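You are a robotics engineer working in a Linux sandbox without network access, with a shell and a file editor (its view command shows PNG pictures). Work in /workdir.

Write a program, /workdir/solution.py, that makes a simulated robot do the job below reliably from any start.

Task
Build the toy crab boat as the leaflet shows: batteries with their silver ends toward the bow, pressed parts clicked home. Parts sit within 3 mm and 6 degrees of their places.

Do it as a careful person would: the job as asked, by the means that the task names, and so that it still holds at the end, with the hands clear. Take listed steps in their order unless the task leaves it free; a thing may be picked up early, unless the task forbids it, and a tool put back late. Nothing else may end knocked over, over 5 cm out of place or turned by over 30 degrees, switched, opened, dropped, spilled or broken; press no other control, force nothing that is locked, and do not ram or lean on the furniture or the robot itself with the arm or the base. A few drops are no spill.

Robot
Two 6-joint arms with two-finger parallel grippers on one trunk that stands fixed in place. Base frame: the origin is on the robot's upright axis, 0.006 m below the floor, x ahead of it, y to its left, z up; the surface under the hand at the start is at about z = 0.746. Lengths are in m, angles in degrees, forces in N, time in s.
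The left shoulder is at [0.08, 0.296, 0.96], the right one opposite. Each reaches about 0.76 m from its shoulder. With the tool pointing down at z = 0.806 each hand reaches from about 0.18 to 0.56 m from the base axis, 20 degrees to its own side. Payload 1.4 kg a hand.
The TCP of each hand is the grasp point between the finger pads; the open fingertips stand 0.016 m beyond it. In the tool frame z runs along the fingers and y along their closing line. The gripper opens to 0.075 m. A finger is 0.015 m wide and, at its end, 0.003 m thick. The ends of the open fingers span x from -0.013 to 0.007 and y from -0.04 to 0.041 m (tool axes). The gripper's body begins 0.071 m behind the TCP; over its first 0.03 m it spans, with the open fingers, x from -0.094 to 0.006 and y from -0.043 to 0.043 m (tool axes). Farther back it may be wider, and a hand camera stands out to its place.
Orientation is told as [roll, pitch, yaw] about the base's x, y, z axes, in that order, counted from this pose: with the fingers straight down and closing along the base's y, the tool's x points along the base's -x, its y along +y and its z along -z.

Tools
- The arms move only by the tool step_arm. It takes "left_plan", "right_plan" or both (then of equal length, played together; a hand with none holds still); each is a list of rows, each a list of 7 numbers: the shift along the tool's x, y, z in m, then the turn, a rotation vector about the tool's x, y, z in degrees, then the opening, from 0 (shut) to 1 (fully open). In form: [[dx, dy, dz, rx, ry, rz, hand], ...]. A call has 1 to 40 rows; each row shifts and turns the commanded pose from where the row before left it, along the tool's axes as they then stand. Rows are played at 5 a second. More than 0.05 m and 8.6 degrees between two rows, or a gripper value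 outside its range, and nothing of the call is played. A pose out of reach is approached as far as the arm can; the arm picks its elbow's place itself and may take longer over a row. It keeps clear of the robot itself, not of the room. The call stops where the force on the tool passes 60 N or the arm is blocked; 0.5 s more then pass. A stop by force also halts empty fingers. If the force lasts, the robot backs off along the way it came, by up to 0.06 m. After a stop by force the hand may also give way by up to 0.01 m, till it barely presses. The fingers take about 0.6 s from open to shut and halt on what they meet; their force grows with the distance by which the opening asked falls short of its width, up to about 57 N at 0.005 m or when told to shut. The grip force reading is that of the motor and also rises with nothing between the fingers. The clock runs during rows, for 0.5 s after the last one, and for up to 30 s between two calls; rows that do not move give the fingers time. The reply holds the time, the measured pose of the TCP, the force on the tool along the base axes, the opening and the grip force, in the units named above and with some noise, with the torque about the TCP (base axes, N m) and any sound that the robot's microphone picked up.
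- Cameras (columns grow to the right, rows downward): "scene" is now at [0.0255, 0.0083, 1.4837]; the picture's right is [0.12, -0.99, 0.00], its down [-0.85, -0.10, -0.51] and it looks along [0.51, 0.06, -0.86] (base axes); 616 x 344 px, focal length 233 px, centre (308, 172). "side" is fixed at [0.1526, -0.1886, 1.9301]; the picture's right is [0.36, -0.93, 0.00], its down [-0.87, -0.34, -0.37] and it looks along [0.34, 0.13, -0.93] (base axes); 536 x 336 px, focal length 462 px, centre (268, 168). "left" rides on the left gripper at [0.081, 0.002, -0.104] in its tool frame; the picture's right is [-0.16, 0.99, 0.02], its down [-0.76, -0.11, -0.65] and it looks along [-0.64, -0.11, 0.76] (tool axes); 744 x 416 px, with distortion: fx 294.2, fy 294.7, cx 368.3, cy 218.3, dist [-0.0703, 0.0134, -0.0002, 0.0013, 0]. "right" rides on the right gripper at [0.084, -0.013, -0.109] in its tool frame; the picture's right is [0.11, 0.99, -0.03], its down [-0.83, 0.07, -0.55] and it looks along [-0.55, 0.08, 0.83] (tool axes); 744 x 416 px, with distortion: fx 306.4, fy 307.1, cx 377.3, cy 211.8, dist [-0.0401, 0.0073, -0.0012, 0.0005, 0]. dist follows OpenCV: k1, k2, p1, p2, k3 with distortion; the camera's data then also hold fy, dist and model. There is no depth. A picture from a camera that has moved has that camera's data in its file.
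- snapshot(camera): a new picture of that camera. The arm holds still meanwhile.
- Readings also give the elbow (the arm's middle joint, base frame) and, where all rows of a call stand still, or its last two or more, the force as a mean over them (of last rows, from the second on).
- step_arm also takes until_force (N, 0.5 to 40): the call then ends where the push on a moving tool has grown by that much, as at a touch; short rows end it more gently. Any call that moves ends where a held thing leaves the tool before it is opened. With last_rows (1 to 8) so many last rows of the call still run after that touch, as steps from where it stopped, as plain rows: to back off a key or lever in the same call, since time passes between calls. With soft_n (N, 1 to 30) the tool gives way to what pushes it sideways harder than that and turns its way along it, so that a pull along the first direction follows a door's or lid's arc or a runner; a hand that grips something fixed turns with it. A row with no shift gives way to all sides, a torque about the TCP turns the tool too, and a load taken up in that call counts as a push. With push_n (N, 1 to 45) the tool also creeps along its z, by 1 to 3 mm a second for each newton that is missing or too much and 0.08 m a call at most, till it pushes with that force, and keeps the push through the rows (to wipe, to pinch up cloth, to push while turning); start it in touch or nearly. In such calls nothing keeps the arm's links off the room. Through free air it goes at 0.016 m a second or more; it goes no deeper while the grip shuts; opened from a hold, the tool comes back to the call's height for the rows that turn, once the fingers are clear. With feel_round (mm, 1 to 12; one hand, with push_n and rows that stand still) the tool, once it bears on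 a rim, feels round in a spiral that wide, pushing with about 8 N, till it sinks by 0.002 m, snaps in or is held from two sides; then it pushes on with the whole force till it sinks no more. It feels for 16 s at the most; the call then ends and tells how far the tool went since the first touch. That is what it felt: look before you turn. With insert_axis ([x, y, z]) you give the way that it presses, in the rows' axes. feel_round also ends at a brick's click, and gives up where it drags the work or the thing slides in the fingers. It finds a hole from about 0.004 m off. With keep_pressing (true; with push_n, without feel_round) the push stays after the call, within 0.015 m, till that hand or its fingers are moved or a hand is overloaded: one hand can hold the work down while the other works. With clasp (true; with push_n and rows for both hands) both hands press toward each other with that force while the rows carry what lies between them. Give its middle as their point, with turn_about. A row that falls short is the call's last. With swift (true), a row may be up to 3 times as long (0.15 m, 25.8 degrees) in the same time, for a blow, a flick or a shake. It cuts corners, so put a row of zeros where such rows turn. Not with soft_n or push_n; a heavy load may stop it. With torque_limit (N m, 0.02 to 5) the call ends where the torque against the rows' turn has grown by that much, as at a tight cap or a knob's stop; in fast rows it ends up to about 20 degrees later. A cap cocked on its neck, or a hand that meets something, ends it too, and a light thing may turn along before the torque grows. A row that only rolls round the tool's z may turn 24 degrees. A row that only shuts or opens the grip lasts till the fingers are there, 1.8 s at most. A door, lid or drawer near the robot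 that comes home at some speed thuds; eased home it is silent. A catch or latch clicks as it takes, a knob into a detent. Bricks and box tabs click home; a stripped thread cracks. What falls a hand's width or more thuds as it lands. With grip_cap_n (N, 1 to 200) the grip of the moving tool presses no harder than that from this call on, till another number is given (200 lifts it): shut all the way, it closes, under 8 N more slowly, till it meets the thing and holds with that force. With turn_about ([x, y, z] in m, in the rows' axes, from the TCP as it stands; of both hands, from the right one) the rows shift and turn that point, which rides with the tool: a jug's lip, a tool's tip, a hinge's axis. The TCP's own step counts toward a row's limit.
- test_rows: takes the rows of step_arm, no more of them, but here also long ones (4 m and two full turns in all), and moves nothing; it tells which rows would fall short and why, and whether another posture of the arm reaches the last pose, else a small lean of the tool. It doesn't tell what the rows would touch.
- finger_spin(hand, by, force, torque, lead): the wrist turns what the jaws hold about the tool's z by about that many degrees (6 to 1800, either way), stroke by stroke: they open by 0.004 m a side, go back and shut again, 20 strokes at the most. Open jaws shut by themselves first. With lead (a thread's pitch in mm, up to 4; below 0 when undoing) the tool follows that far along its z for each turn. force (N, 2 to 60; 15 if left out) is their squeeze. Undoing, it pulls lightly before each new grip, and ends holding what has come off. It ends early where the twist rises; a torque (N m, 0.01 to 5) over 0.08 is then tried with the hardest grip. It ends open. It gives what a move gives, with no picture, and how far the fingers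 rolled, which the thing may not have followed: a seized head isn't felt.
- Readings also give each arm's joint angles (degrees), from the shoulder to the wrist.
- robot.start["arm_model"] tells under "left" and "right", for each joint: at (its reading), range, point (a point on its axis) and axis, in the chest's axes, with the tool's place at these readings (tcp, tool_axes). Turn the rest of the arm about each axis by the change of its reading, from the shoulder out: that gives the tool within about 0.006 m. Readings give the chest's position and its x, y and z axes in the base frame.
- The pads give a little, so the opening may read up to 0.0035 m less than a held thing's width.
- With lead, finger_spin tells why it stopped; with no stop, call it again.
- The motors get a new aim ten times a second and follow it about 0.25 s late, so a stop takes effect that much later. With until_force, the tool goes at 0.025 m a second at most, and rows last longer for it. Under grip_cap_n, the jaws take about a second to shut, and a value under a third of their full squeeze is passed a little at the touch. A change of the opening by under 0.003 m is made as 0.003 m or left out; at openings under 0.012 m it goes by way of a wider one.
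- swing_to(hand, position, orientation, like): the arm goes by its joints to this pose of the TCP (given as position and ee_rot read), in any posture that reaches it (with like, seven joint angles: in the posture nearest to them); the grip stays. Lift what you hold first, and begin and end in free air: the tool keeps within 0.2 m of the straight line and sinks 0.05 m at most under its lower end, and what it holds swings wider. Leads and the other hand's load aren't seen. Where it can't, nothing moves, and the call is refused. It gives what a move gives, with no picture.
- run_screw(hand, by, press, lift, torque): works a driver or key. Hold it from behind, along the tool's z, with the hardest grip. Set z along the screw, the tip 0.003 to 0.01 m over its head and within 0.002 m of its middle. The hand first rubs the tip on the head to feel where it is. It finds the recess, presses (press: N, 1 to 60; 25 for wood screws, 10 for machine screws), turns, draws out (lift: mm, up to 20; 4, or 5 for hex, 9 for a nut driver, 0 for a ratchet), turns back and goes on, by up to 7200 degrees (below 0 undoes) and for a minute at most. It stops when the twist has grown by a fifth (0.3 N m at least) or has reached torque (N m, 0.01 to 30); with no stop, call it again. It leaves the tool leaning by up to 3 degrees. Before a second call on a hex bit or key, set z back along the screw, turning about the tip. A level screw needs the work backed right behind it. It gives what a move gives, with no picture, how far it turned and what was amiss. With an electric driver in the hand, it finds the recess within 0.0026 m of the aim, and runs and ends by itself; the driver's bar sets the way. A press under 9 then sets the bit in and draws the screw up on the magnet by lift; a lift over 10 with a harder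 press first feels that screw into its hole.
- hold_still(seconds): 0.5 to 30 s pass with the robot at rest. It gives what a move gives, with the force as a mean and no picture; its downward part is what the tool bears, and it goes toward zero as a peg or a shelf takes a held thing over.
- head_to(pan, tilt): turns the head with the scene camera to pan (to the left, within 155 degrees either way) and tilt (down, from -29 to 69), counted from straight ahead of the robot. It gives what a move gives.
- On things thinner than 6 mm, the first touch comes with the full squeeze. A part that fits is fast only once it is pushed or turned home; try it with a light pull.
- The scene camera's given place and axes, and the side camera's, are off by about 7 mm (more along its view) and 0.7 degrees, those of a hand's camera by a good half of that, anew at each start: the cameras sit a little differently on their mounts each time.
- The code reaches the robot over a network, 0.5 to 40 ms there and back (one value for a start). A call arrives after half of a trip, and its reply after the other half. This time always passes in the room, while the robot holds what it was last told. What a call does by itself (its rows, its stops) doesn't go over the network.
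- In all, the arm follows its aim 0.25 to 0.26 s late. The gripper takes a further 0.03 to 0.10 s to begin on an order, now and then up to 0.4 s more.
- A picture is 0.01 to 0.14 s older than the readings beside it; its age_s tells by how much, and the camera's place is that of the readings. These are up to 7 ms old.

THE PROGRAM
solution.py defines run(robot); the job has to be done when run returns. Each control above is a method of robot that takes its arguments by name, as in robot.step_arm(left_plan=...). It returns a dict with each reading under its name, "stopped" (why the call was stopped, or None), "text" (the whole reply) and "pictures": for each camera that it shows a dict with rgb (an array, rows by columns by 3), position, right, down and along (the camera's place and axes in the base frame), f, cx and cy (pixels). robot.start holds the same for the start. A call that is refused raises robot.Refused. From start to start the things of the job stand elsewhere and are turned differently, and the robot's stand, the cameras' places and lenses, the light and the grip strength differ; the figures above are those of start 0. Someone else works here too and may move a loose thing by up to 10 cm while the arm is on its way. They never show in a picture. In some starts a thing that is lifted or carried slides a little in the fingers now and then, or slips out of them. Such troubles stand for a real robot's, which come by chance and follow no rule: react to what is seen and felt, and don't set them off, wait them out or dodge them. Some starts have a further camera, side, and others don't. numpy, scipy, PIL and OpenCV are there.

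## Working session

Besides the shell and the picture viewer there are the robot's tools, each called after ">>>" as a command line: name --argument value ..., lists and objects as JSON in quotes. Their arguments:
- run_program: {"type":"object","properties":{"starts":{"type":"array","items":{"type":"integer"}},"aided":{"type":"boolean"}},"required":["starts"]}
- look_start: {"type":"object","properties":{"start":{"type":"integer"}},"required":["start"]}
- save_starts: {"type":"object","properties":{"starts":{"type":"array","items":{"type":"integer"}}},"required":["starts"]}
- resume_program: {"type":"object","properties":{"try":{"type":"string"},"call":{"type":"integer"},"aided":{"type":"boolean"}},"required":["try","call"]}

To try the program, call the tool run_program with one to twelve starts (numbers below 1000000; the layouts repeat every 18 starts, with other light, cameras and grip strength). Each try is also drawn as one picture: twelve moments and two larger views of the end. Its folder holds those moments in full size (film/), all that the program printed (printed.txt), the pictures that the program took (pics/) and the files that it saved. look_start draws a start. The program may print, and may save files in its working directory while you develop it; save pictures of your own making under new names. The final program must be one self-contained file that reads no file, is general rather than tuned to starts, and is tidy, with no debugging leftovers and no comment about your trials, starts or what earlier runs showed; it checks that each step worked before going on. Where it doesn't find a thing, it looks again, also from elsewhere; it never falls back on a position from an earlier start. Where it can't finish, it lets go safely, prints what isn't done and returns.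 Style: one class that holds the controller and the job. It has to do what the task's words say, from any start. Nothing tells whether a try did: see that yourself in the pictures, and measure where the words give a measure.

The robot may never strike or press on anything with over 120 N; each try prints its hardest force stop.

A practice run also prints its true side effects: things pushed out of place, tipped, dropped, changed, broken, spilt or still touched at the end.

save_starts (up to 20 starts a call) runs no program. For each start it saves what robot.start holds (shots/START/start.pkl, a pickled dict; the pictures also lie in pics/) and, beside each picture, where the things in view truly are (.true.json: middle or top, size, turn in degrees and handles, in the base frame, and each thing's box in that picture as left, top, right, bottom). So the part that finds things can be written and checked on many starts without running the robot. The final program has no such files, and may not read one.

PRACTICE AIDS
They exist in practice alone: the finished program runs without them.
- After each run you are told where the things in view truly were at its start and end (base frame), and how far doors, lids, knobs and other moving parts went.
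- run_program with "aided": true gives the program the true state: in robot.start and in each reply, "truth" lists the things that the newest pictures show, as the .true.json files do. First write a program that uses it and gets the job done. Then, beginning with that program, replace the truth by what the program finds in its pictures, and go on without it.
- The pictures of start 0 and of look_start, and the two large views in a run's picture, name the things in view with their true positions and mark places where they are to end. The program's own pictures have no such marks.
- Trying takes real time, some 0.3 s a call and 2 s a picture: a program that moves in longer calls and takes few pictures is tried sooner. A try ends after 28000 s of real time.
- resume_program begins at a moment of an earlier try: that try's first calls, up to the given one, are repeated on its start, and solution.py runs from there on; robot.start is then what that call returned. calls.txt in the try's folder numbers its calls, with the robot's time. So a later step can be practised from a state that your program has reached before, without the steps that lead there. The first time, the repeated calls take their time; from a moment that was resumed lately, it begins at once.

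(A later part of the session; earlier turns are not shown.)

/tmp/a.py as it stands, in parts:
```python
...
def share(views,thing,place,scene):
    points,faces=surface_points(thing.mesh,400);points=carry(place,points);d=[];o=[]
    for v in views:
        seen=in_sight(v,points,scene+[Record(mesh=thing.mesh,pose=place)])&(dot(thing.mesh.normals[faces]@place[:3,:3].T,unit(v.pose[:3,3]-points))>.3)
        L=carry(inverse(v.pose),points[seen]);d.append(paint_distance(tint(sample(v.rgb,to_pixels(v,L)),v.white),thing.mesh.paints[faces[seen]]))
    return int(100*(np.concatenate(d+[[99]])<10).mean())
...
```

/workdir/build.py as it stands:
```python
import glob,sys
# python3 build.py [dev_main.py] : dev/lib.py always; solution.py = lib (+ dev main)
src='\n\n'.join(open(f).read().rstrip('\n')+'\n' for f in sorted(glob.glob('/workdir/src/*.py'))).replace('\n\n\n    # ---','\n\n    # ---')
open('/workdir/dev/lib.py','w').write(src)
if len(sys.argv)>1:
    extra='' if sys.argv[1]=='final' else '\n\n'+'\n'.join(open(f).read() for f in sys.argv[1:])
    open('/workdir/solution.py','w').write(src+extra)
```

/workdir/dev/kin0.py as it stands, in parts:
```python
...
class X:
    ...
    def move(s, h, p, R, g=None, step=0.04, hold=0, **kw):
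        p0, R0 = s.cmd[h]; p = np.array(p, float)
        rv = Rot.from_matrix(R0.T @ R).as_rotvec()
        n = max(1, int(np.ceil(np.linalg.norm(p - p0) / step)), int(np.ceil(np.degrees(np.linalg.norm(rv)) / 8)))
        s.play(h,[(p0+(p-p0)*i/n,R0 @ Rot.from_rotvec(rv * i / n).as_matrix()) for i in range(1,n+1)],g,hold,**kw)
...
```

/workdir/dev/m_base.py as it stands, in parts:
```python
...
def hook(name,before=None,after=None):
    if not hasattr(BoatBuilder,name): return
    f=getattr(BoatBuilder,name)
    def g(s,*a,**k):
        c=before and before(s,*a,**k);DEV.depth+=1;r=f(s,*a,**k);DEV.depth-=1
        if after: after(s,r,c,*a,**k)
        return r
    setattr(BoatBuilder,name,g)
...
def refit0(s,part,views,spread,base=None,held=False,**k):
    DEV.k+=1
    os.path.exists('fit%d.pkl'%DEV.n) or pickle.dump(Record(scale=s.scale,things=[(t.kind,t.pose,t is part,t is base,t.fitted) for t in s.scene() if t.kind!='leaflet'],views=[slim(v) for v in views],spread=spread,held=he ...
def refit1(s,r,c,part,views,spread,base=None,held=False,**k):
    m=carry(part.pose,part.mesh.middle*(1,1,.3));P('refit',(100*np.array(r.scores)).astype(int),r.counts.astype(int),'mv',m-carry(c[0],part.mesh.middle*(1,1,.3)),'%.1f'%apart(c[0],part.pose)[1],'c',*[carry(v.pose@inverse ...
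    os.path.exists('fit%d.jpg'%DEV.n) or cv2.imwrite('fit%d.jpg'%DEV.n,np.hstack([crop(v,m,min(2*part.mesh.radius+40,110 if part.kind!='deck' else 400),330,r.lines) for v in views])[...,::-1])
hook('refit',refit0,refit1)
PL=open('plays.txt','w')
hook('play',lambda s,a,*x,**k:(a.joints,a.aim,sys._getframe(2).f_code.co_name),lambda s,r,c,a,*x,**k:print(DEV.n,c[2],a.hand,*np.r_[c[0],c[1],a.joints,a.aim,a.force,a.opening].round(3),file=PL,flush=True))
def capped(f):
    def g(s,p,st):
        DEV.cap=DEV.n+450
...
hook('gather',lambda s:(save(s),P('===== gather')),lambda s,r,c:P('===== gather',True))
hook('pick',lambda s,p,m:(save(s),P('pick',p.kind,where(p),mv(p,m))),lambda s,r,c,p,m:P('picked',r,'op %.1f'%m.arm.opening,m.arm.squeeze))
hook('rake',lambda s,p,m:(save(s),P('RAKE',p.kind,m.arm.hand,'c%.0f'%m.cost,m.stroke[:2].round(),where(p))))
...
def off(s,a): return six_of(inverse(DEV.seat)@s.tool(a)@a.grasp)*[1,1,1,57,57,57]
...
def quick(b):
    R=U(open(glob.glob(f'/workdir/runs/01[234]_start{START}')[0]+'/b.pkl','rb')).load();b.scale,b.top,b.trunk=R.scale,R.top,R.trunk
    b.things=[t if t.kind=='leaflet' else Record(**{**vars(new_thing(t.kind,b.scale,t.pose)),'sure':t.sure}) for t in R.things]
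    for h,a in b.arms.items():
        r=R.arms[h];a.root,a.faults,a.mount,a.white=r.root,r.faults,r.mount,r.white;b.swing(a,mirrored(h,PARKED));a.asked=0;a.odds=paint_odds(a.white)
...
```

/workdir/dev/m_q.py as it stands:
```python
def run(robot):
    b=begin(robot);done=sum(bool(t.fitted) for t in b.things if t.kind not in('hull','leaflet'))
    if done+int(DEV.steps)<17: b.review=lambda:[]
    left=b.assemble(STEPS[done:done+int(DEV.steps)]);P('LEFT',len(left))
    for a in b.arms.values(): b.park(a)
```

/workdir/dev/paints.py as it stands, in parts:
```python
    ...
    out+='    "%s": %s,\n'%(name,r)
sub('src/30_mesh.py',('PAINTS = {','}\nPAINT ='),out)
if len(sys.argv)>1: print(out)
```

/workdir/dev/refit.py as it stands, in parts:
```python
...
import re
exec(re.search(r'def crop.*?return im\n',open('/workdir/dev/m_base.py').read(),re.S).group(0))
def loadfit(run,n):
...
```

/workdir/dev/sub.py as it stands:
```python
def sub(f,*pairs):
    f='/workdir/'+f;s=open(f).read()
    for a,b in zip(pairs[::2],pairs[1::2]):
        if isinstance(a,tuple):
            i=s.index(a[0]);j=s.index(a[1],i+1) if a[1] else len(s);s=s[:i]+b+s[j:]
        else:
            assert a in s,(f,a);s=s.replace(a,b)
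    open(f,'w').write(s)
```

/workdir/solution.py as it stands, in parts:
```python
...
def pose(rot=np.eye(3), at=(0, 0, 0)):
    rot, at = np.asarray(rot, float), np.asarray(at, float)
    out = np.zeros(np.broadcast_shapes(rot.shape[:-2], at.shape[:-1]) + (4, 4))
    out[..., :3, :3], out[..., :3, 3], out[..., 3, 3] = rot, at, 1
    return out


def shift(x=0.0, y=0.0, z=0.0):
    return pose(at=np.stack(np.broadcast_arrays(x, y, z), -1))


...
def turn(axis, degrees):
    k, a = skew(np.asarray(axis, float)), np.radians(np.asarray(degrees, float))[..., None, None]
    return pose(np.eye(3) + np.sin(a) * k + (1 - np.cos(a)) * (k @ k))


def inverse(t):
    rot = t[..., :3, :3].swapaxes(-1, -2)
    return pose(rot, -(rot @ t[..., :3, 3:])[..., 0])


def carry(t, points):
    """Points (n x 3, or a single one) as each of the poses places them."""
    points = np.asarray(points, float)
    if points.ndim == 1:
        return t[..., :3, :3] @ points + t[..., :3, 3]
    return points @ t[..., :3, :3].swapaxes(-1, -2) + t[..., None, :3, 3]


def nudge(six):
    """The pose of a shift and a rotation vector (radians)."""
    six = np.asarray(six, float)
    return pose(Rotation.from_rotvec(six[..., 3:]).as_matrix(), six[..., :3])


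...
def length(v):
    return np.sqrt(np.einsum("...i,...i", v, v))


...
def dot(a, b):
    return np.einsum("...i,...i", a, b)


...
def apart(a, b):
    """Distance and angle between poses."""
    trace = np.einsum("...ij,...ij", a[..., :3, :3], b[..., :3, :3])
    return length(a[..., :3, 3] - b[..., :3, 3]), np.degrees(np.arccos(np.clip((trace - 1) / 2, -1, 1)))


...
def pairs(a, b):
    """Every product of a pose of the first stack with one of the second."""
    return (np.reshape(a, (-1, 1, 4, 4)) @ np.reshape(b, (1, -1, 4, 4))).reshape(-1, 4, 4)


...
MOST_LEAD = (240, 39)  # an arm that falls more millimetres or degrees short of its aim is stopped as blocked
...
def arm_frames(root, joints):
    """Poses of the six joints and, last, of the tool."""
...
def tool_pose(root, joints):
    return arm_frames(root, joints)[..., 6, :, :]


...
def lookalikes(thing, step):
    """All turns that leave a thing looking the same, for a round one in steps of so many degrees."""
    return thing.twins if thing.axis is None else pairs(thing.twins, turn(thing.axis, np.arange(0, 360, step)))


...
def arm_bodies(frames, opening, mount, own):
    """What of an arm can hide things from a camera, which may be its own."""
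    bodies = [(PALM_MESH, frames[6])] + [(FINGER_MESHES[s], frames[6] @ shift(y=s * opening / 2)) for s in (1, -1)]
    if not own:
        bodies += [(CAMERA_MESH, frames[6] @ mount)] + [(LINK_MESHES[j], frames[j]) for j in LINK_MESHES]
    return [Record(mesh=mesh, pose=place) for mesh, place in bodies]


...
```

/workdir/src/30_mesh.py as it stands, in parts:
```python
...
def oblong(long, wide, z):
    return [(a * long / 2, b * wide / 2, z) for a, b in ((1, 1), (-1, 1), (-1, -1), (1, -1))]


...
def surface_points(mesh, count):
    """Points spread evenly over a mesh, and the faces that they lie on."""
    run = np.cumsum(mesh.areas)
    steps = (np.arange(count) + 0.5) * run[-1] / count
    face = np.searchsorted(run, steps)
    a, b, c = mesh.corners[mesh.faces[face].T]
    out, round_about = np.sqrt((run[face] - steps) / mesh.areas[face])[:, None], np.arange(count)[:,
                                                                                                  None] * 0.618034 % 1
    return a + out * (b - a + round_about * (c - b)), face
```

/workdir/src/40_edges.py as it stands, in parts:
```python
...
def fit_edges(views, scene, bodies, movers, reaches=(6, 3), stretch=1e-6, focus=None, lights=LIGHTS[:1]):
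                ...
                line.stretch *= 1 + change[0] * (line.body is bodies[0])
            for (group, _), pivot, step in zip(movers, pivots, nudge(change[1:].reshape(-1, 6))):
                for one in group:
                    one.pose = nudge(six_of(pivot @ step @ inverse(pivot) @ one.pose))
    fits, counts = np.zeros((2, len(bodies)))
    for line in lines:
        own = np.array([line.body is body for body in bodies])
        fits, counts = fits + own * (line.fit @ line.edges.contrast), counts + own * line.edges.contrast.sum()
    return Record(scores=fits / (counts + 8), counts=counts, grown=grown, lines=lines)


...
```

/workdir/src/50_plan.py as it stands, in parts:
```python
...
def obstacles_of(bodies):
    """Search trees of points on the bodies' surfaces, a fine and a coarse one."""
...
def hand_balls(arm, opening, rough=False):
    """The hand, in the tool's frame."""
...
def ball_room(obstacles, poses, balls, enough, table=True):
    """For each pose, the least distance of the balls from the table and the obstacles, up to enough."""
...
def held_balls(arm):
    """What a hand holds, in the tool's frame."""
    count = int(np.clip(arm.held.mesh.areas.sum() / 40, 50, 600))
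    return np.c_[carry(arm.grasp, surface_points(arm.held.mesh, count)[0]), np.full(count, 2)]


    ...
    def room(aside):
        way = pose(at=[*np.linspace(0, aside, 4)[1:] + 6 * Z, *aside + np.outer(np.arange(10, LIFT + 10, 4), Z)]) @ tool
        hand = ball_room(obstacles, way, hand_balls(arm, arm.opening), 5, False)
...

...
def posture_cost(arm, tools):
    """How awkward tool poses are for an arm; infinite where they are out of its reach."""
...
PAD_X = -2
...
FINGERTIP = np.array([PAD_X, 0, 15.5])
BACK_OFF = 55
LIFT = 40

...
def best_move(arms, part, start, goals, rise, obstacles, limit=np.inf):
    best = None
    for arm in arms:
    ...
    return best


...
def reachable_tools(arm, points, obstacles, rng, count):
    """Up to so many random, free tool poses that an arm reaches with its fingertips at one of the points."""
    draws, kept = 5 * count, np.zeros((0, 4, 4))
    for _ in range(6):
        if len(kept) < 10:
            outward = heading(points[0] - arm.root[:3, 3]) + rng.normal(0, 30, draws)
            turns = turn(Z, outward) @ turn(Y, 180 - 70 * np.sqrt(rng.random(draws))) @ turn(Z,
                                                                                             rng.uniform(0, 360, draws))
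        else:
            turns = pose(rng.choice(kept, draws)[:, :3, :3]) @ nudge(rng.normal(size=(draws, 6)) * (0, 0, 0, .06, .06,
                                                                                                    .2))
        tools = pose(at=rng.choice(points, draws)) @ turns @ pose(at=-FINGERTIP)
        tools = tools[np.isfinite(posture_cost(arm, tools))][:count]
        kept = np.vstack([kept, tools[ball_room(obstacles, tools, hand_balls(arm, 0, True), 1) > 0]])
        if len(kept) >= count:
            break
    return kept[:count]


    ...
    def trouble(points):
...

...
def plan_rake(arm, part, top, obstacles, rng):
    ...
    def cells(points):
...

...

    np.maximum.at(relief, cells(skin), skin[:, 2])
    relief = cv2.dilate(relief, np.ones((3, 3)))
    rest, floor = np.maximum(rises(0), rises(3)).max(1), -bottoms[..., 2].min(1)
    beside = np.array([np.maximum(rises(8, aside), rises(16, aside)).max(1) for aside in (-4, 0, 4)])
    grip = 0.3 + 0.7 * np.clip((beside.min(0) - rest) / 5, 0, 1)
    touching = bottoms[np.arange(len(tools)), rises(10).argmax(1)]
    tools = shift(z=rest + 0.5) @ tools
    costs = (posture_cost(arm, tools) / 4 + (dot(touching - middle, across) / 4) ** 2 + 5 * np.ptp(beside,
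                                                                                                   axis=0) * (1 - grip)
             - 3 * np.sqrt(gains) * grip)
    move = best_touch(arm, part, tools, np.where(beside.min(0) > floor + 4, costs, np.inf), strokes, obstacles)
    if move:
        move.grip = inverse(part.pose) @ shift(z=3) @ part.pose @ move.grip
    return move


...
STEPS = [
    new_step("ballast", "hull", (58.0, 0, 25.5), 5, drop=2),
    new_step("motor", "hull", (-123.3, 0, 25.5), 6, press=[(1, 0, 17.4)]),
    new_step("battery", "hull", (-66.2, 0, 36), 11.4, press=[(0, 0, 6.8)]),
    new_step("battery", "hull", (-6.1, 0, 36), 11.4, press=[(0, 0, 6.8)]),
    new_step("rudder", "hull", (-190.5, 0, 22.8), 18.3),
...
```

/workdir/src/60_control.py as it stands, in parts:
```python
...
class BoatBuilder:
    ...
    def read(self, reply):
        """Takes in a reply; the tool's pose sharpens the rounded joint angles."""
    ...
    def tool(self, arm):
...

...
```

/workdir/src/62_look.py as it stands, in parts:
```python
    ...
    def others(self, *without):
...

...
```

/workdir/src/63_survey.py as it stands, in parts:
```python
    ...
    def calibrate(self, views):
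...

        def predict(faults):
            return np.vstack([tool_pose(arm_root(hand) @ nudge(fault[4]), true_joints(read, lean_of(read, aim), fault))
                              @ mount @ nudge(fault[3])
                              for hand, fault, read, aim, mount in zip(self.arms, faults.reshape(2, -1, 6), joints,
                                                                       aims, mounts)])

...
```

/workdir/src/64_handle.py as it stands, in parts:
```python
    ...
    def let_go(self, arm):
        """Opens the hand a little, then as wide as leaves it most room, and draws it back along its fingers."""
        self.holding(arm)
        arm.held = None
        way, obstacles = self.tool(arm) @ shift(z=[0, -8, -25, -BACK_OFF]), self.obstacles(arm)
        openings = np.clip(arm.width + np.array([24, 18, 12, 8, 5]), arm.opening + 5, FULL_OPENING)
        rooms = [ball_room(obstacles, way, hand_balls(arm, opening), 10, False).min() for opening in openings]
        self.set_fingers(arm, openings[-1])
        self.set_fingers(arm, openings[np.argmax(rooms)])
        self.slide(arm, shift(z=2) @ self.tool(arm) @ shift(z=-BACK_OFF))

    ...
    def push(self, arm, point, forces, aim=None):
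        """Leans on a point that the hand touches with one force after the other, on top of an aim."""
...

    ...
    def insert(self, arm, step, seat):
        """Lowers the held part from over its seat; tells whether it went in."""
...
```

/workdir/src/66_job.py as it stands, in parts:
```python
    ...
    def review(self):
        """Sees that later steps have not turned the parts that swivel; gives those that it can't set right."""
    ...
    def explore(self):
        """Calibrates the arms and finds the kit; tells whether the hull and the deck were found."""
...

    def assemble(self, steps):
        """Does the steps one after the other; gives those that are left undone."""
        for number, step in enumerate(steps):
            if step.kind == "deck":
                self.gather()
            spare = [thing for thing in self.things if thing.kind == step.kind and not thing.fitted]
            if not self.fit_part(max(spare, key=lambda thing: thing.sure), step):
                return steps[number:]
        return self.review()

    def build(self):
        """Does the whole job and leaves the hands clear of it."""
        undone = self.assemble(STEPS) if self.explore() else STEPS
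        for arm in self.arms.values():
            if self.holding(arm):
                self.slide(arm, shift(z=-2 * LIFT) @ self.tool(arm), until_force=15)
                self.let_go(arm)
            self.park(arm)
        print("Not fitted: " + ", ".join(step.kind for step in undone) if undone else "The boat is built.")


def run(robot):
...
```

```bash
cd /workdir && cat > /tmp/e.py <<'E'
import sys,re;sys.path.insert(0,'dev')
def sub(f,*pairs):
    f='/workdir/'+f;s=open(f).read()
    for a,b in zip(pairs[::2],pairs[1::2]):
        pat=r'\s+'.join(map(re.escape,a.split()));n=len(re.findall(pat,s));assert n==1,(f,a,n)
        s=re.sub(pat,lambda m:b,s)
    open(f,'w').write(s)
sub('src/30_mesh.py',
'''rings = [np.repeat(oblong(long - 2 * radius, wide - 2 * radius, z), 3, 0) + out * radius * np.c_[np.cos(a), np.sin(a), 0 * a]
 for out, z in ((0.05, 0), (0.7, 0.3 * radius), (1, radius), (1, high - radius), (0.7, high - 0.3 * radius), (0.05, high))]''',
'''arcs = radius * np.c_[np.cos(a), np.sin(a), 0 * a]
    levels = (0.05, 0), (0.7, 0.3 * radius), (1, radius), (1, high - radius), (0.7, high - 0.3 * radius), (0.05, high)
    rings = [np.repeat(oblong(long - 2 * radius, wide - 2 * radius, z), 3, 0) + out * arcs for out, z in levels]''',
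'out, round_about = np.sqrt((run[face] - steps) / mesh.areas[face])[:, None], np.arange(count)[:, None] * 0.618034 % 1',
'''out = np.sqrt((run[face] - steps) / mesh.areas[face])[:, None]
    round_about = np.arange(count)[:, None] * 0.618034 % 1''')
sub('src/40_edges.py',
'contrast=contrast, paints=paint[1:, shows].T, ends=edges[edge[kept[shows]]], share=share[kept[shows]])','contrast=contrast, paints=paint[1:, shows].T)',
'edges = mesh.edges[chosen] a, b = corners[edges.T]','a, b = corners[mesh.edges[chosen].T]',
'return across, dot(pixels, across)[:, None] + np.take_along_axis(offset, best, 1), np.take_along_axis(worth, best, 1)',
'''offset, worth = np.take_along_axis(offset, best, 1), np.take_along_axis(worth, best, 1)
    return across, dot(pixels, across)[:, None] + offset, worth''',
'grown=grown, lines=lines)','grown=grown)')
sub('src/45_find.py',
'faces = faces[(dot(body.mesh.normals @ into[:3, :3].T, corners[faces[:, 0]]) < 0) & (corners[faces, 2] > 2).all(1)]',
'''facing = dot(body.mesh.normals @ into[:3, :3].T, corners[faces[:, 0]]) < 0
        faces = faces[facing & (corners[faces, 2] > 2).all(1)]''',
'place = middle @ pose(Rotation.align_vectors([Z], [ups[ups[:, 2].argmax()]])[0].as_matrix()) @ inverse(middle) @ place',
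'''righting = pose(Rotation.align_vectors([Z], [ups[ups[:, 2].argmax()]])[0].as_matrix())
    place = middle @ righting @ inverse(middle) @ place''')
sub('src/50_plan.py',
'least = min(room, ball_room(obstacles, tool @ shift(z=[0, -8, -25, -BACK_OFF]), hand_balls(arm, opening), 12).min())',
'least = min(room, ball_room(obstacles, tool @ WAY_BACK, hand_balls(arm, opening), 12).min())',
'BACK_OFF = 55','BACK_OFF = 55\nWAY_BACK = shift(z=[0, -8, -25, -BACK_OFF])',
'width=grips.widths[grip], opening=take.opening[first])','width=grips.widths[grip], opening=take.opening[first])',
'turns = turn(Z, outward) @ turn(Y, 180 - 70 * np.sqrt(rng.random(draws))) @ turn(Z, rng.uniform(0, 360, draws))',
'''tilt = 70 * np.sqrt(rng.random(draws))
            turns = turn(Z, outward) @ turn(Y, 180 - tilt) @ turn(Z, rng.uniform(0, 360, draws))''',
'turns = pose(rng.choice(kept, draws)[:, :3, :3]) @ nudge(rng.normal(size=(draws, 6)) * (0, 0, 0, .06, .06, .2))',
'''turns = pose(rng.choice(kept, draws)[:, :3, :3])
            turns = turns @ nudge(rng.normal(size=(draws, 6)) * (0, 0, 0, .06, .06, .2))''',
'way, room, move.opening = np.array([*move.tool @ shift(z=[0, -8, -25, -BACK_OFF]), shift(z=LIFT) @ move.tool]), 1.5, 0',
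'way, room, move.opening = np.array([*move.tool @ WAY_BACK, shift(z=LIFT) @ move.tool]), 1.5, 0',
'.sum() / 4 + 8 * tool[2, 1] ** 2 cost += length(carry(into, part.mesh.middle) - (PAD_X, middle, 8)) / 8',
'''.sum() / 4
                cost += 8 * tool[2, 1] ** 2 + length(carry(into, part.mesh.middle) - (PAD_X, middle, 8)) / 8''',
'way = pose(at=[BACK_OFF * Z, 20 * Z, 0 * Z, stroke / 3, stroke * 2 / 3, stroke, stroke + LIFT * Z]) @ tools[number]',
'way = pose(at=[BACK_OFF * Z, 20 * Z, *np.linspace(0, stroke, 4), stroke + LIFT * Z]) @ tools[number]',
'gains = (trouble(middle) - trouble(middle + strokes) + length(strokes) / 10) * np.cumprod(room > min(room[0, 0] - 1, 8), 1)',
'''free = np.cumprod(room > min(room[0, 0] - 1, 8), 1)
    gains = free * (trouble(middle) - trouble(middle + strokes) + length(strokes) / 10)''',
'costs = (posture_cost(arm, tools) / 4 + (dot(touching - middle, across) / 4) ** 2 + 5 * np.ptp(beside, axis=0) * (1 - grip) - 3 * np.sqrt(gains) * grip)',
'''costs = (posture_cost(arm, tools) / 4 + (dot(touching - middle, across) / 4) ** 2
             + 5 * np.ptp(beside, axis=0) * (1 - grip) - 3 * np.sqrt(gains) * grip)''',
'cost = posture_cost(arm, tools) / 4 + 2 * far / distance + (toward[:, 2] + 0.65) ** 2 * 4 + (toward[:, 2] > -0.25) * 5',
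'''cost = posture_cost(arm, tools) / 4 + 2 * far / distance
    cost += 4 * (toward[:, 2] + 0.65) ** 2 + 5 * (toward[:, 2] > -0.25)''',
'view.pose, view.robot = cameras[number], arm_bodies(arm_frames(arm.root, posture), arm.asked, arm.mount, True)',
'''view.pose = cameras[number]
            view.robot = arm_bodies(arm_frames(arm.root, posture), arm.asked, arm.mount, True)''')
sub('src/63_survey.py',
'for hand, fault, read, aim, mount in zip(self.arms, faults.reshape(2, -1, 6), joints, aims, mounts)])','for hand, fault, read, aim, mount in arms])',
'def predict(faults):','''def predict(faults):
            arms = zip(self.arms, faults.reshape(2, -1, 6), joints, aims, mounts)''',
'@ mount @ nudge(fault[3]) for hand, fault','@ mount @ nudge(fault[3]) for hand, fault')
sub('src/62_look.py',
'for cell, reach in [(middle, 50), (middle, 140)] + [(cell, 120) for cell in cells[length(cells - middle).argsort()]]:',
'''cells = cells[length(cells - middle).argsort()]
        for cell, reach in [(middle, 50), (middle, 140)] + [(cell, 120) for cell in cells]:''')
sub('src/60_control.py',
'arm.opening, arm.squeeze = 1000 * reply[hand + "_opening"], reply[hand + "_grasp_force"] arm.force = np.array(reply[hand + "_contact_force"])',
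'arm.opening = 1000 * reply[hand + "_opening"]')
sub('src/64_handle.py',
'self.tool(arm) @ shift(z=[0, -8, -25, -BACK_OFF])','self.tool(arm) @ WAY_BACK',
'allowed = np.less(np.transpose(apart(tool_pose(arm.root, aims), tool_pose(arm.root, arm.joints))), MOST_LEAD).all(1)',
'''leads = np.transpose(apart(tool_pose(arm.root, aims), tool_pose(arm.root, arm.joints)))
        allowed = (leads < MOST_LEAD).all(1)''',
'if not self.push(arm, point, [*np.linspace(last, force, 3 + int(length(force - last)))[1:], force], aim):',
'''ramp = np.linspace(last, force, 3 + int(length(force - last)))[1:]
                    if not self.push(arm, point, [*ramp, force], aim):''')
sub('src/66_job.py',
'return length(off.mean(0)[:2]) < 5 and length(off).max() < 10 and off[:, 2].max() < step.entry * self.scale - 0.5',
'''near = length(off.mean(0)[:2]) < 5 and length(off).max() < 10
        return near and off[:, 2].max() < step.entry * self.scale - 0.5''',
'rise=step.entry + 25, obstacles=obstacles_of(self.others(part) + [self.trunk]))','rise=step.entry + 25, obstacles=obstacles_of(self.others(part) + [self.trunk]))',
'total, best, tried = toward + onward, None, 0 for number in np.argsort(total + crowd):','''total, best = toward + onward, None
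        for tried, number in enumerate(np.argsort(total + crowd)):''',
'first, tried = best_move(arms, part, part.pose, stops[number] @ lookalikes(part, 10), LIFT, obstacles, limit), tried + 1',
'first = best_move(arms, part, part.pose, stops[number] @ lookalikes(part, 10), LIFT, obstacles, limit)',
'''def assemble(self, steps):
        """Does the steps one after the other; gives those that are left undone."""
        for number, step in enumerate(steps):''',
'''def assemble(self, undone):
        """Does the steps one after the other, and strikes each off the list."""
        for step in list(undone):''',
'return steps[number:] return self.review()','''return
            del undone[0]
        undone += self.review()''',
'undone = self.assemble(STEPS) if self.explore() else STEPS',
'''undone = list(STEPS)
        try:
            if self.explore():
                self.assemble(undone)
        except (ValueError, IndexError, cv2.error) as error:
            print("Stopped, as a measurement failed:", error)''')
sub('dev/m_base.py',
'330,r.lines)','330,list(DEV.lines.values()))',
'DEV.k+=1','DEV.k+=1;DEV.lines={}',
"hook('refit',refit0,refit1)","""hook('refit',refit0,refit1)
DEV.lines={};_ee=edge_errors
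def edge_errors(l,b):
    if len(DEV.lines)>20: DEV.lines={}
    DEV.lines[id(l.view),id(l.body)]=l;return _ee(l,b)""",
'a.force,',"s.reply[a.hand+'_contact_force'],",',m.arm.squeeze)',')',
"left=b.assemble(STEPS[done:done+int(DEV.steps)]);","left=STEPS[done:done+int(DEV.steps)];b.assemble(left);")
E
python3 /tmp/e.py && python3 build.py final && python3 dev/lint.py | head -9; cat dev/dry.py | head -30; tail -45 solution.py
```

```text
# kinematic dry run of the job logic
from ck import *
import lib
B=BoatBuilder;out=[]
B.posture=lambda s,a:np.array(a.joints,float)
def glide(s,a,postures,pace=40,**k):
    a.joints=a.aim=np.array(postures[-1]);a.opening=a.opening if a.held else a.asked;return True
B.glide=glide
def settle(s,a,t,o,*x): a.joints=a.aim=solve_arm(a.root,t@inverse(o));return 0
B.settle=settle;B.swing=B.see_boat=lambda *a:None;B.push=lambda *a:True;B.bow=lambda *a:None;B.look=lambda s,a:Record(pose=s.tool(a)@a.mount);B.sight=lambda s,a,p:(p.pose,1);B.see_grasp=lambda s,a,*x:s.holding(a);B.force_lead=lambda *a:0
def fingers(s,a,o,**k): a.asked=o;a.opening=s.w if k else o
B.set_fingers=fingers
def insert(s,a,st,seat): settle(s,a,shift(z=st.drop)@seat,a.grasp);s.clicks+=1;return True
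B.insert=insert
def check(s,p,st,*v): p.pose=s.seat_of(p,st);p.sure=True
B.check_seat=check
def locate(s,p):
    v=s.look_at(carry(p.pose,surface_points(p.mesh,24)[0]),p,2,120+p.mesh.radius);len(v)<2 and out.append('V%d'%len(v));p.sure=True;return True
B.locate=locate
def wrap(n,f):
    g=getattr(B,n)
    def h(s,*a,**k): f(s,None,*a);r=g(s,*a,**k);f(s,[r],*a);return r
    setattr(B,n,h)
def pk(s,r,p,m):
    s.w=m.width
    if not r: out.append('%s%s%.0f%s'%('' if p.kind==s.cur else p.kind[:4]+'.',m.arm.hand[0],m.cost,'S'*(m.centre is None)))
wrap('pick',pk);wrap('rake',lambda s,r,p,m:r or out.append('RAKE(%s %s c%.0f t%.0f %s)'%(p.kind[:4],m.arm.hand[0],m.cost,angle((p.pose@m.grip)[:3,2],-Z),m.stroke[:2].round())))
wrap('travel',lambda s,r,a,g:r and not r[0] and (out.append('NOWAY(%s%s)'%(a.hand[0],'h'*bool(a.held))),pickle.dump((s,a,g),open('/tmp/noway%s_%d.pkl'%(n,len(out)),'wb'))))
wrap('fits_in',lambda s,r,*a:r and not r[0] and out.append('NOFIT'))
wrap('watch',lambda s,r,a,*x:r and not x[-1] and out.append('NOWATCH'))

    def review(self):
        """Sees that later steps have not turned the parts that swivel; gives those that it can't set right."""
        undone = []
        for step in STEPS:
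            if step.kind in FLATS:
                part = self.named(step.kind)
                part.fitted = False
                self.check_seat(part, step)
                undone += [] if self.fit_part(part, step) else [step]
        return undone

    def explore(self):
        """Calibrates the arms and finds the kit; tells whether the hull and the deck were found."""
        for _ in range(3):
            views = self.survey()
            self.find_table(views, self.calibrate(views))
            if self.find_big_things(views):
                self.find_parts(views)
                return True
        return False

    def assemble(self, steps):
        """Does the steps one after the other; gives those that are left undone."""
        for number, step in enumerate(steps):
            if step.kind == "deck":
                self.gather()
            spare = [thing for thing in self.things if thing.kind == step.kind and not thing.fitted]
            if not self.fit_part(max(spare, key=lambda thing: thing.sure), step):
                return steps[number:]
        return self.review()

    def build(self):
        """Does the whole job and leaves the hands clear of it."""
        undone = self.assemble(STEPS) if self.explore() else STEPS
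        for arm in self.arms.values():
            if self.holding(arm):
                self.slide(arm, shift(z=-2 * LIFT) @ self.tool(arm), until_force=15)
                self.let_go(arm)
            self.park(arm)
        print("Not fitted: " + ", ".join(step.kind for step in undone) if undone else "The boat is built.")


def run(robot):
    BoatBuilder(robot).build()Traceback (most recent call last):
  File "/tmp/e.py", line 106, in <module>
    sub('dev/m_base.py',
    ~~~^^^^^^^^^^^^^^^^^
    '330,r.lines)','330,list(DEV.lines.values()))',
    ^^^^^^^^^^^^^^^^^^^^^^^^^^^^^^^^^^^^^^^^^^^^^^^
    ...<6 lines>...
    'a.force,',"s.reply[a.hand+'_contact_force'],",',m.arm.squeeze)',')',
    ^^^^^^^^^^^^^^^^^^^^^^^^^^^^^^^^^^^^^^^^^^^^^^^^^^^^^^^^^^^^^^^^^^^^^
    "left=b.assemble(STEPS[done:done+int(DEV.steps)]);","left=STEPS[done:done+int(DEV.steps)];b.assemble(left);")
    ^^^^^^^^^^^^^^^^^^^^^^^^^^^^^^^^^^^^^^^^^^^^^^^^^^^^^^^^^^^^^^^^^^^^^^^^^^^^^^^^^^^^^^^^^^^^^^^^^^^^^^^^^^^^^
  File "/tmp/e.py", line 5, in sub
    pat=r'\s+'.join(map(re.escape,a.split()));n=len(re.findall(pat,s));assert n==1,(f,a,n)
                                                                              ^^^^
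AssertionError: ('/workdir/dev/m_base.py', 'left=b.assemble(STEPS[done:done+int(DEV.steps)]);', 0)
```

```bash
cd /workdir && python3 - <<'E'
import sys;sys.path.insert(0,'dev')
from sub import sub
sub('dev/m_base.py',
'330,r.lines)','330,list(DEV.lines.values()))',
'DEV.k+=1','DEV.k+=1;DEV.lines={}',
"hook('refit',refit0,refit1)","""hook('refit',refit0,refit1)
DEV.lines={};_ee=edge_errors
def edge_errors(l,b):
    if len(DEV.lines)>20: DEV.lines={}
    DEV.lines[id(l.view),id(l.body)]=l;return _ee(l,b)""",
'a.force,',"s.reply[a.hand+'_contact_force'],",',m.arm.squeeze)',')')
sub('dev/m_q.py',"left=b.assemble(STEPS[done:done+int(DEV.steps)]);","left=STEPS[done:done+int(DEV.steps)];b.assemble(left);")
E
python3 build.py final && python3 dev/lint.py | head -8; diff <(cat /tmp/src_bak9/*.py) <(cat src/*.py) | grep '^>' ; tail -12 dev/dry.py | cut -c1-200; (timeout 500 python3 dev/dry.py 11 2>&1 | tail -5 | cut -c1-900)
```

```text
unused method __init__
unused local posture self
unused local aims_for self
unused local resting_aim self
unused local fits_in self
2870 lines; {120: 0, 125: 0, 130: 0}
['triangulate', 'hull_shape', 'deck_shape', 'finger_balls', '__init__']
115 STIFFNESS = np.radians([80, 80, 80, 10, 10, 10])  # N m for a degree
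>     arcs = radius * np.c_[np.cos(a), np.sin(a), 0 * a]
>     levels = (0.05, 0), (0.7, 0.3 * radius), (1, radius), (1, high - radius), (0.7, high - 0.3 * radius), (0.05, high)
>     rings = [np.repeat(oblong(long - 2 * radius, wide - 2 * radius, z), 3, 0) + out * arcs for out, z in levels]
>     out = np.sqrt((run[face] - steps) / mesh.areas[face])[:, None]
>     round_about = np.arange(count)[:, None] * 0.618034 % 1
>     a, b = corners[mesh.edges[chosen].T]
>                   contrast=contrast, paints=paint[1:, shows].T)
>     offset, worth = np.take_along_axis(offset, best, 1), np.take_along_axis(worth, best, 1)
>     return across, dot(pixels, across)[:, None] + offset, worth
>     return Record(scores=fits / (counts + 8), counts=counts, grown=grown)
>         facing = dot(body.mesh.normals @ into[:3, :3].T, corners[faces[:, 0]]) < 0
>         faces = faces[facing & (corners[faces, 2] > 2).all(1)]
>     righting = pose(Rotation.align_vectors([Z], [ups[ups[:, 2].argmax()]])[0].as_matrix())
>     place = middle @ righting @ inverse(middle) @ place
> WAY_BACK = shift(z=[0, -8, -25, -BACK_OFF])
>         least = min(room, ball_room(obstacles, tool @ WAY_BACK, hand_balls(arm, opening), 12).min())
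>                           width=grips.widths[grip], opening=take.opening[first])
>             tilt = 70 * np.sqrt(rng.random(draws))
>             turns = turn(Z, outward) @ turn(Y, 180 - tilt) @ turn(Z, rng.uniform(0, 360, draws))
>             turns = pose(rng.choice(kept, draws)[:, :3, :3])
>             turns = turns @ nudge(rng.normal(size=(draws, 6)) * (0, 0, 0, .06, .06, .2))
>     way, room, move.opening = np.array([*move.tool @ WAY_BACK, shift(z=LIFT) @ move.tool]), 1.5, 0
>                 cost += missed[:, 0].sum() / 2 + np.minimum(abs(missed[:, 2] - width), 8).sum() / 4
>                 cost += 8 * tool[2, 1] ** 2 + length(carry(into, part.mesh.middle) - (PAD_X, middle, 8)) / 8
>         way = pose(at=[BACK_OFF * Z, 20 * Z, *np.linspace(0, stroke, 4), stroke + LIFT * Z]) @ tools[number]
>     free = np.cumprod(room > min(room[0, 0] - 1, 8), 1)
>     gains = free * (trouble(middle) - trouble(middle + strokes) + length(strokes) / 10)
>     costs = (posture_cost(arm, tools) / 4 + (dot(touching - middle, across) / 4) ** 2
>              + 5 * np.ptp(beside, axis=0) * (1 - grip) - 3 * np.sqrt(gains) * grip)
>     cost = posture_cost(arm, tools) / 4 + 2 * far / distance
>     cost += 4 * (toward[:, 2] + 0.65) ** 2 + 5 * (toward[:, 2] > -0.25)
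>             view.pose = cameras[number]
>             view.robot = arm_bodies(arm_frames(arm.root, posture), arm.asked, arm.mount, True)
>             arm.opening = 1000 * reply[hand + "_opening"]
>         cells = cells[length(cells - middle).argsort()]
>         for cell, reach in [(middle, 50), (middle, 140)] + [(cell, 120) for cell in cells]:
>             arms = zip(self.arms, faults.reshape(2, -1, 6), joints, aims, mounts)
>                               @ mount @ nudge(fault[3]) for hand, fault, read, aim, mount in arms])
>         way, obstacles = self.tool(arm) @ WAY_BACK, self.obstacles(arm)
>         leads = np.transpose(apart(tool_pose(arm.root, aims), tool_pose(arm.root, arm.joints)))
>         allowed = (leads < MOST_LEAD).all(1)
>                     ramp = np.linspace(last, force, 3 + int(length(force - last)))[1:]
>                     if not self.push(arm, point, [*ramp, force], aim):
>         near = length(off.mean(0)[:2]) < 5 and length(off).max() < 10
>         return near and off[:, 2].max() < step.entry * self.scale - 0.5
>                       rise=step.entry + 25, obstacles=obstacles_of(self.others(part) + [self.trunk]))
>         total, best = toward + onward, None
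>         for tried, number in enumerate(np.argsort(total + crowd)):
>             first = best_move(arms, part, part.pose, stops[number] @ lookalikes(part, 10), LIFT, obstacles, limit)
>     def assemble(self, undone):
>         """Does the steps one after the other, and strikes each off the list."""
>         for step in list(undone):
>                 return
>             del undone[0]
>         undone += self.review()
>         undone = list(STEPS)
>         try:
>             if self.explore():
>                 self.assemble(undone)
>         except (ValueError, IndexError, cv2.error) as error:
>             print("Stopped, as a measurement failed:", error)
        b.cur=st.kind
        if st.kind=='deck': out.append('|G:');b.gather()
        p=next(t for t in b.things if t.kind==st.kind and not t.fitted);k=len(out);out.append('|'+st.kind[:4]+':');t=time.time()
        if not b.fit_part(p,st):
            out.append('FAILED');p.pose=b.goal_of(st);p.fitted=True
            for a in b.arms.values(): a.held=None
        if len(out)==k+2 and int(out[-1][1:])<20: del out[k:]
    for st in STEPS:
        if st.kind in FLATS:
            for yaw in (10,-35):
                p=b.named(st.kind);p.fitted=False;p.pose=b.goal_of(st)@turn(Z,yaw);b.w=4;b.swivel(p,st) or out.append('NOSWIVEL%s%d'%(st.kind,yaw));p.fitted=True
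    print(n,' '.join(out).replace(': ',':'),'t%.0f'%(time.time()-t0),flush=True)
11 |batt:RAKE(batt r c-13 t53 [-55.   0.]) r14S r13 |rudd:l9 r9 |G:|cree:l10 r10 |cree:r23 |drum:RAKE(drum l c-10 t69 [-61.  35.]) l12S r11 |whee:l7 r9 |red :r28 |gree:r26 t166
```

>>> run_program --starts '[100,101,102]' --aided false

```text
start 100: the program ran to its end; ended at 2309 s after 1222 calls; force stops 0; side effects: none; picture: runs/055_start100/film.png
truly, at the start (base frame, m): ballast bar middle [0.564, 0.084, 0.745], turned 178.0 degrees; toy creel middle [0.493, 0.27, 0.75], turned -150.0 degrees; toy creel middle [0.577, 0.396, 0.75], turned -159.0 degrees; fish hatch middle [0.305, -0.567, 0.747], turned -171.0 degrees; winch drum middle [0.482, 0.389, 0.748], turned -41.0 degrees; wheelhouse middle [0.227, -0.449, 0.759], turned -45.0 degrees; smoke stack middle [0.391, -0.206, 0.755], turned -10.0 degrees; boat mast middle [0.588, 0.22, 0.816], turned -4.0 degrees; life ring middle [0.247, -0.367, 0.742], turned 95.0 degrees; boat rudder middle [0.503, 0.203, 0.759], turned -54.0 degrees; battery middle [0.64, 0.342, 0.749], turned 107.0 degrees; battery middle [0.743, 0.233, 0.744], turned 62.0 degrees; boat motor middle [0.439, 0.193, 0.746], turned 1.0 degrees; boat deck middle [0.318, -0.054, 0.749], turned -104.0 degrees; cabin roof middle [0.352, -0.418, 0.749], turned 120.0 degrees; red side light middle [0.45, -0.51, 0.743], turned -158.0 degrees
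truly, at the end (base frame, m): ballast bar middle [0.496, -0.191, 0.773], turned 79.0 degrees; toy creel middle [0.528, -0.03, 0.829], turned 79.0 degrees; toy creel middle [0.536, 0.011, 0.829], turned 78.0 degrees; fish hatch middle [0.519, -0.074, 0.827], turned -100.0 degrees; winch drum middle [0.51, -0.117, 0.832], turned -101.0 degrees; wheelhouse middle [0.499, -0.178, 0.837], turned -101.0 degrees; smoke stack middle [0.501, -0.162, 0.884], turned 13.0 degrees; boat mast middle [0.488, -0.229, 0.886], turned -99.0 degrees; life ring middle [0.482, -0.26, 0.82], turned -123.0 degrees; boat rudder middle [0.55, 0.082, 0.783], turned -101.0 degrees; battery middle [0.509, -0.124, 0.776], turned -101.0 degrees; battery middle [0.521, -0.062, 0.776], turned -100.0 degrees; boat motor middle [0.534, 0.003, 0.774], turned -101.0 degrees; boat deck middle [0.508, -0.131, 0.824], turned -101.0 degrees; cabin roof middle [0.499, -0.178, 0.866], turned -101.0 degrees
The boat is built.

start 101: the program ran to its end; ended at 1999 s after 1062 calls; force stops 0; side effects: none; picture: runs/055_start101/film.png
truly, at the start (base frame, m): ballast bar middle [0.447, -0.079, 0.752], turned -120.0 degrees; toy creel middle [0.606, -0.711, 0.757], turned 161.0 degrees; toy creel middle [0.615, 0.183, 0.757], turned -12.0 degrees; fish hatch middle [0.404, 0.028, 0.754], turned -40.0 degrees; winch drum middle [0.771, 0.062, 0.755], turned 23.0 degrees; wheelhouse middle [0.456, 0.211, 0.765], turned 102.0 degrees; smoke stack middle [0.222, -0.521, 0.761], turned -68.0 degrees; boat mast middle [0.669, -0.059, 0.808], turned -75.0 degrees; life ring middle [0.257, -0.668, 0.749], turned -117.0 degrees; boat rudder middle [0.52, 0.082, 0.765], turned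 83.0 degrees; battery middle [0.462, -0.019, 0.751], turned 160.0 degrees; battery middle [0.735, -0.127, 0.751], turned -103.0 degrees; boat motor middle [0.346, 0.098, 0.753], turned -168.0 degrees; boat deck middle [0.296, -0.298, 0.756], turned -108.0 degrees; cabin roof middle [0.528, -0.432, 0.756], turned 110.0 degrees; red side light middle [0.26, -0.524, 0.751], turned 85.0 degrees
truly, at the end (base frame, m): ballast bar middle [0.435, -0.366, 0.777], turned -103.0 degrees; toy creel middle [0.477, -0.187, 0.827], turned -103.0 degrees; toy creel middle [0.468, -0.224, 0.827], turned 77.0 degrees; fish hatch middle [0.459, -0.262, 0.826], turned 76.0 degrees; winch drum middle [0.45, -0.3, 0.83], turned -103.0 degrees; wheelhouse middle [0.437, -0.355, 0.835], turned -103.0 degrees; smoke stack middle [0.44, -0.34, 0.876], turned 80.0 degrees; boat mast middle [0.427, -0.399, 0.878], turned -104.0 degrees; life ring middle [0.419, -0.427, 0.82], turned -73.0 degrees; boat rudder middle [0.491, -0.123, 0.786], turned -101.0 degrees; battery middle [0.462, -0.251, 0.78], turned -103.0 degrees; battery middle [0.448, -0.307, 0.78], turned -104.0 degrees; boat motor middle [0.475, -0.194, 0.778], turned -103.0 degrees; boat deck middle [0.447, -0.312, 0.823], turned -103.0 degrees; cabin roof middle [0.437, -0.355, 0.86], turned -103.0 degrees; red side light middle [0.449, -0.377, 0.869], turned 56.0 degrees
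The boat is built.

start 102: the program ran to its end; ended at 4457 s after 2475 calls; force stops 1, the hardest at 77 N; side effects: none; picture: runs/055_start102/film.png
truly, at the start (base frame, m): ballast bar middle [0.547, 0.322, 0.75], turned -35.0 degrees; toy creel middle [0.343, 0.213, 0.755], turned -18.0 degrees; toy creel middle [0.323, 0.267, 0.755], turned -65.0 degrees; fish hatch middle [0.292, 0.113, 0.752], turned 79.0 degrees; winch drum middle [0.524, 0.159, 0.761], turned 97.0 degrees; wheelhouse middle [0.385, -0.537, 0.763], turned 17.0 degrees; smoke stack middle [0.476, -0.63, 0.759], turned -75.0 degrees; boat mast middle [0.405, 0.245, 0.808], turned 80.0 degrees; life ring middle [0.479, -0.458, 0.747], turned 161.0 degrees; boat rudder middle [0.678, 0.123, 0.763], turned 10.0 degrees; battery middle [0.687, 0.232, 0.749], turned 110.0 degrees; battery middle [0.617, -0.006, 0.749], turned 53.0 degrees; boat motor middle [0.548, -0.565, 0.751], turned -7.0 degrees; boat deck middle [0.347, -0.139, 0.754], turned -96.0 degrees; cabin roof middle [0.558, -0.495, 0.753], turned -155.0 degrees; red side light middle [0.357, -0.392, 0.748], turned -60.0 degrees
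truly, at the end (base frame, m): ballast bar middle [0.489, -0.262, 0.776], turned -95.0 degrees; toy creel middle [0.505, -0.069, 0.829], turned -95.0 degrees; toy creel middle [0.502, -0.109, 0.829], turned -95.0 degrees; fish hatch middle [0.498, -0.151, 0.827], turned 85.0 degrees; winch drum middle [0.494, -0.191, 0.831], turned 85.0 degrees; wheelhouse middle [0.504, -0.251, 0.843], turned -94.0 degrees; smoke stack middle [0.476, -0.63, 0.759], turned -75.0 degrees; boat mast middle [0.486, -0.298, 0.882], turned 102.0 degrees; life ring middle [0.484, -0.327, 0.821], turned -115.0 degrees; boat rudder middle [0.512, -0.001, 0.785], turned -99.0 degrees; battery middle [0.494, -0.198, 0.779], turned -95.0 degrees; battery middle [0.499, -0.139, 0.779], turned -94.0 degrees; boat motor middle [0.505, -0.077, 0.777], turned -95.0 degrees; boat deck middle [0.494, -0.204, 0.824], turned -95.0 degrees; cabin roof middle [0.512, -0.252, 0.869], turned -94.0 degrees; red side light middle [0.53, -0.273, 0.871], turned 147.0 degrees
Not fitted: green light, stack
```

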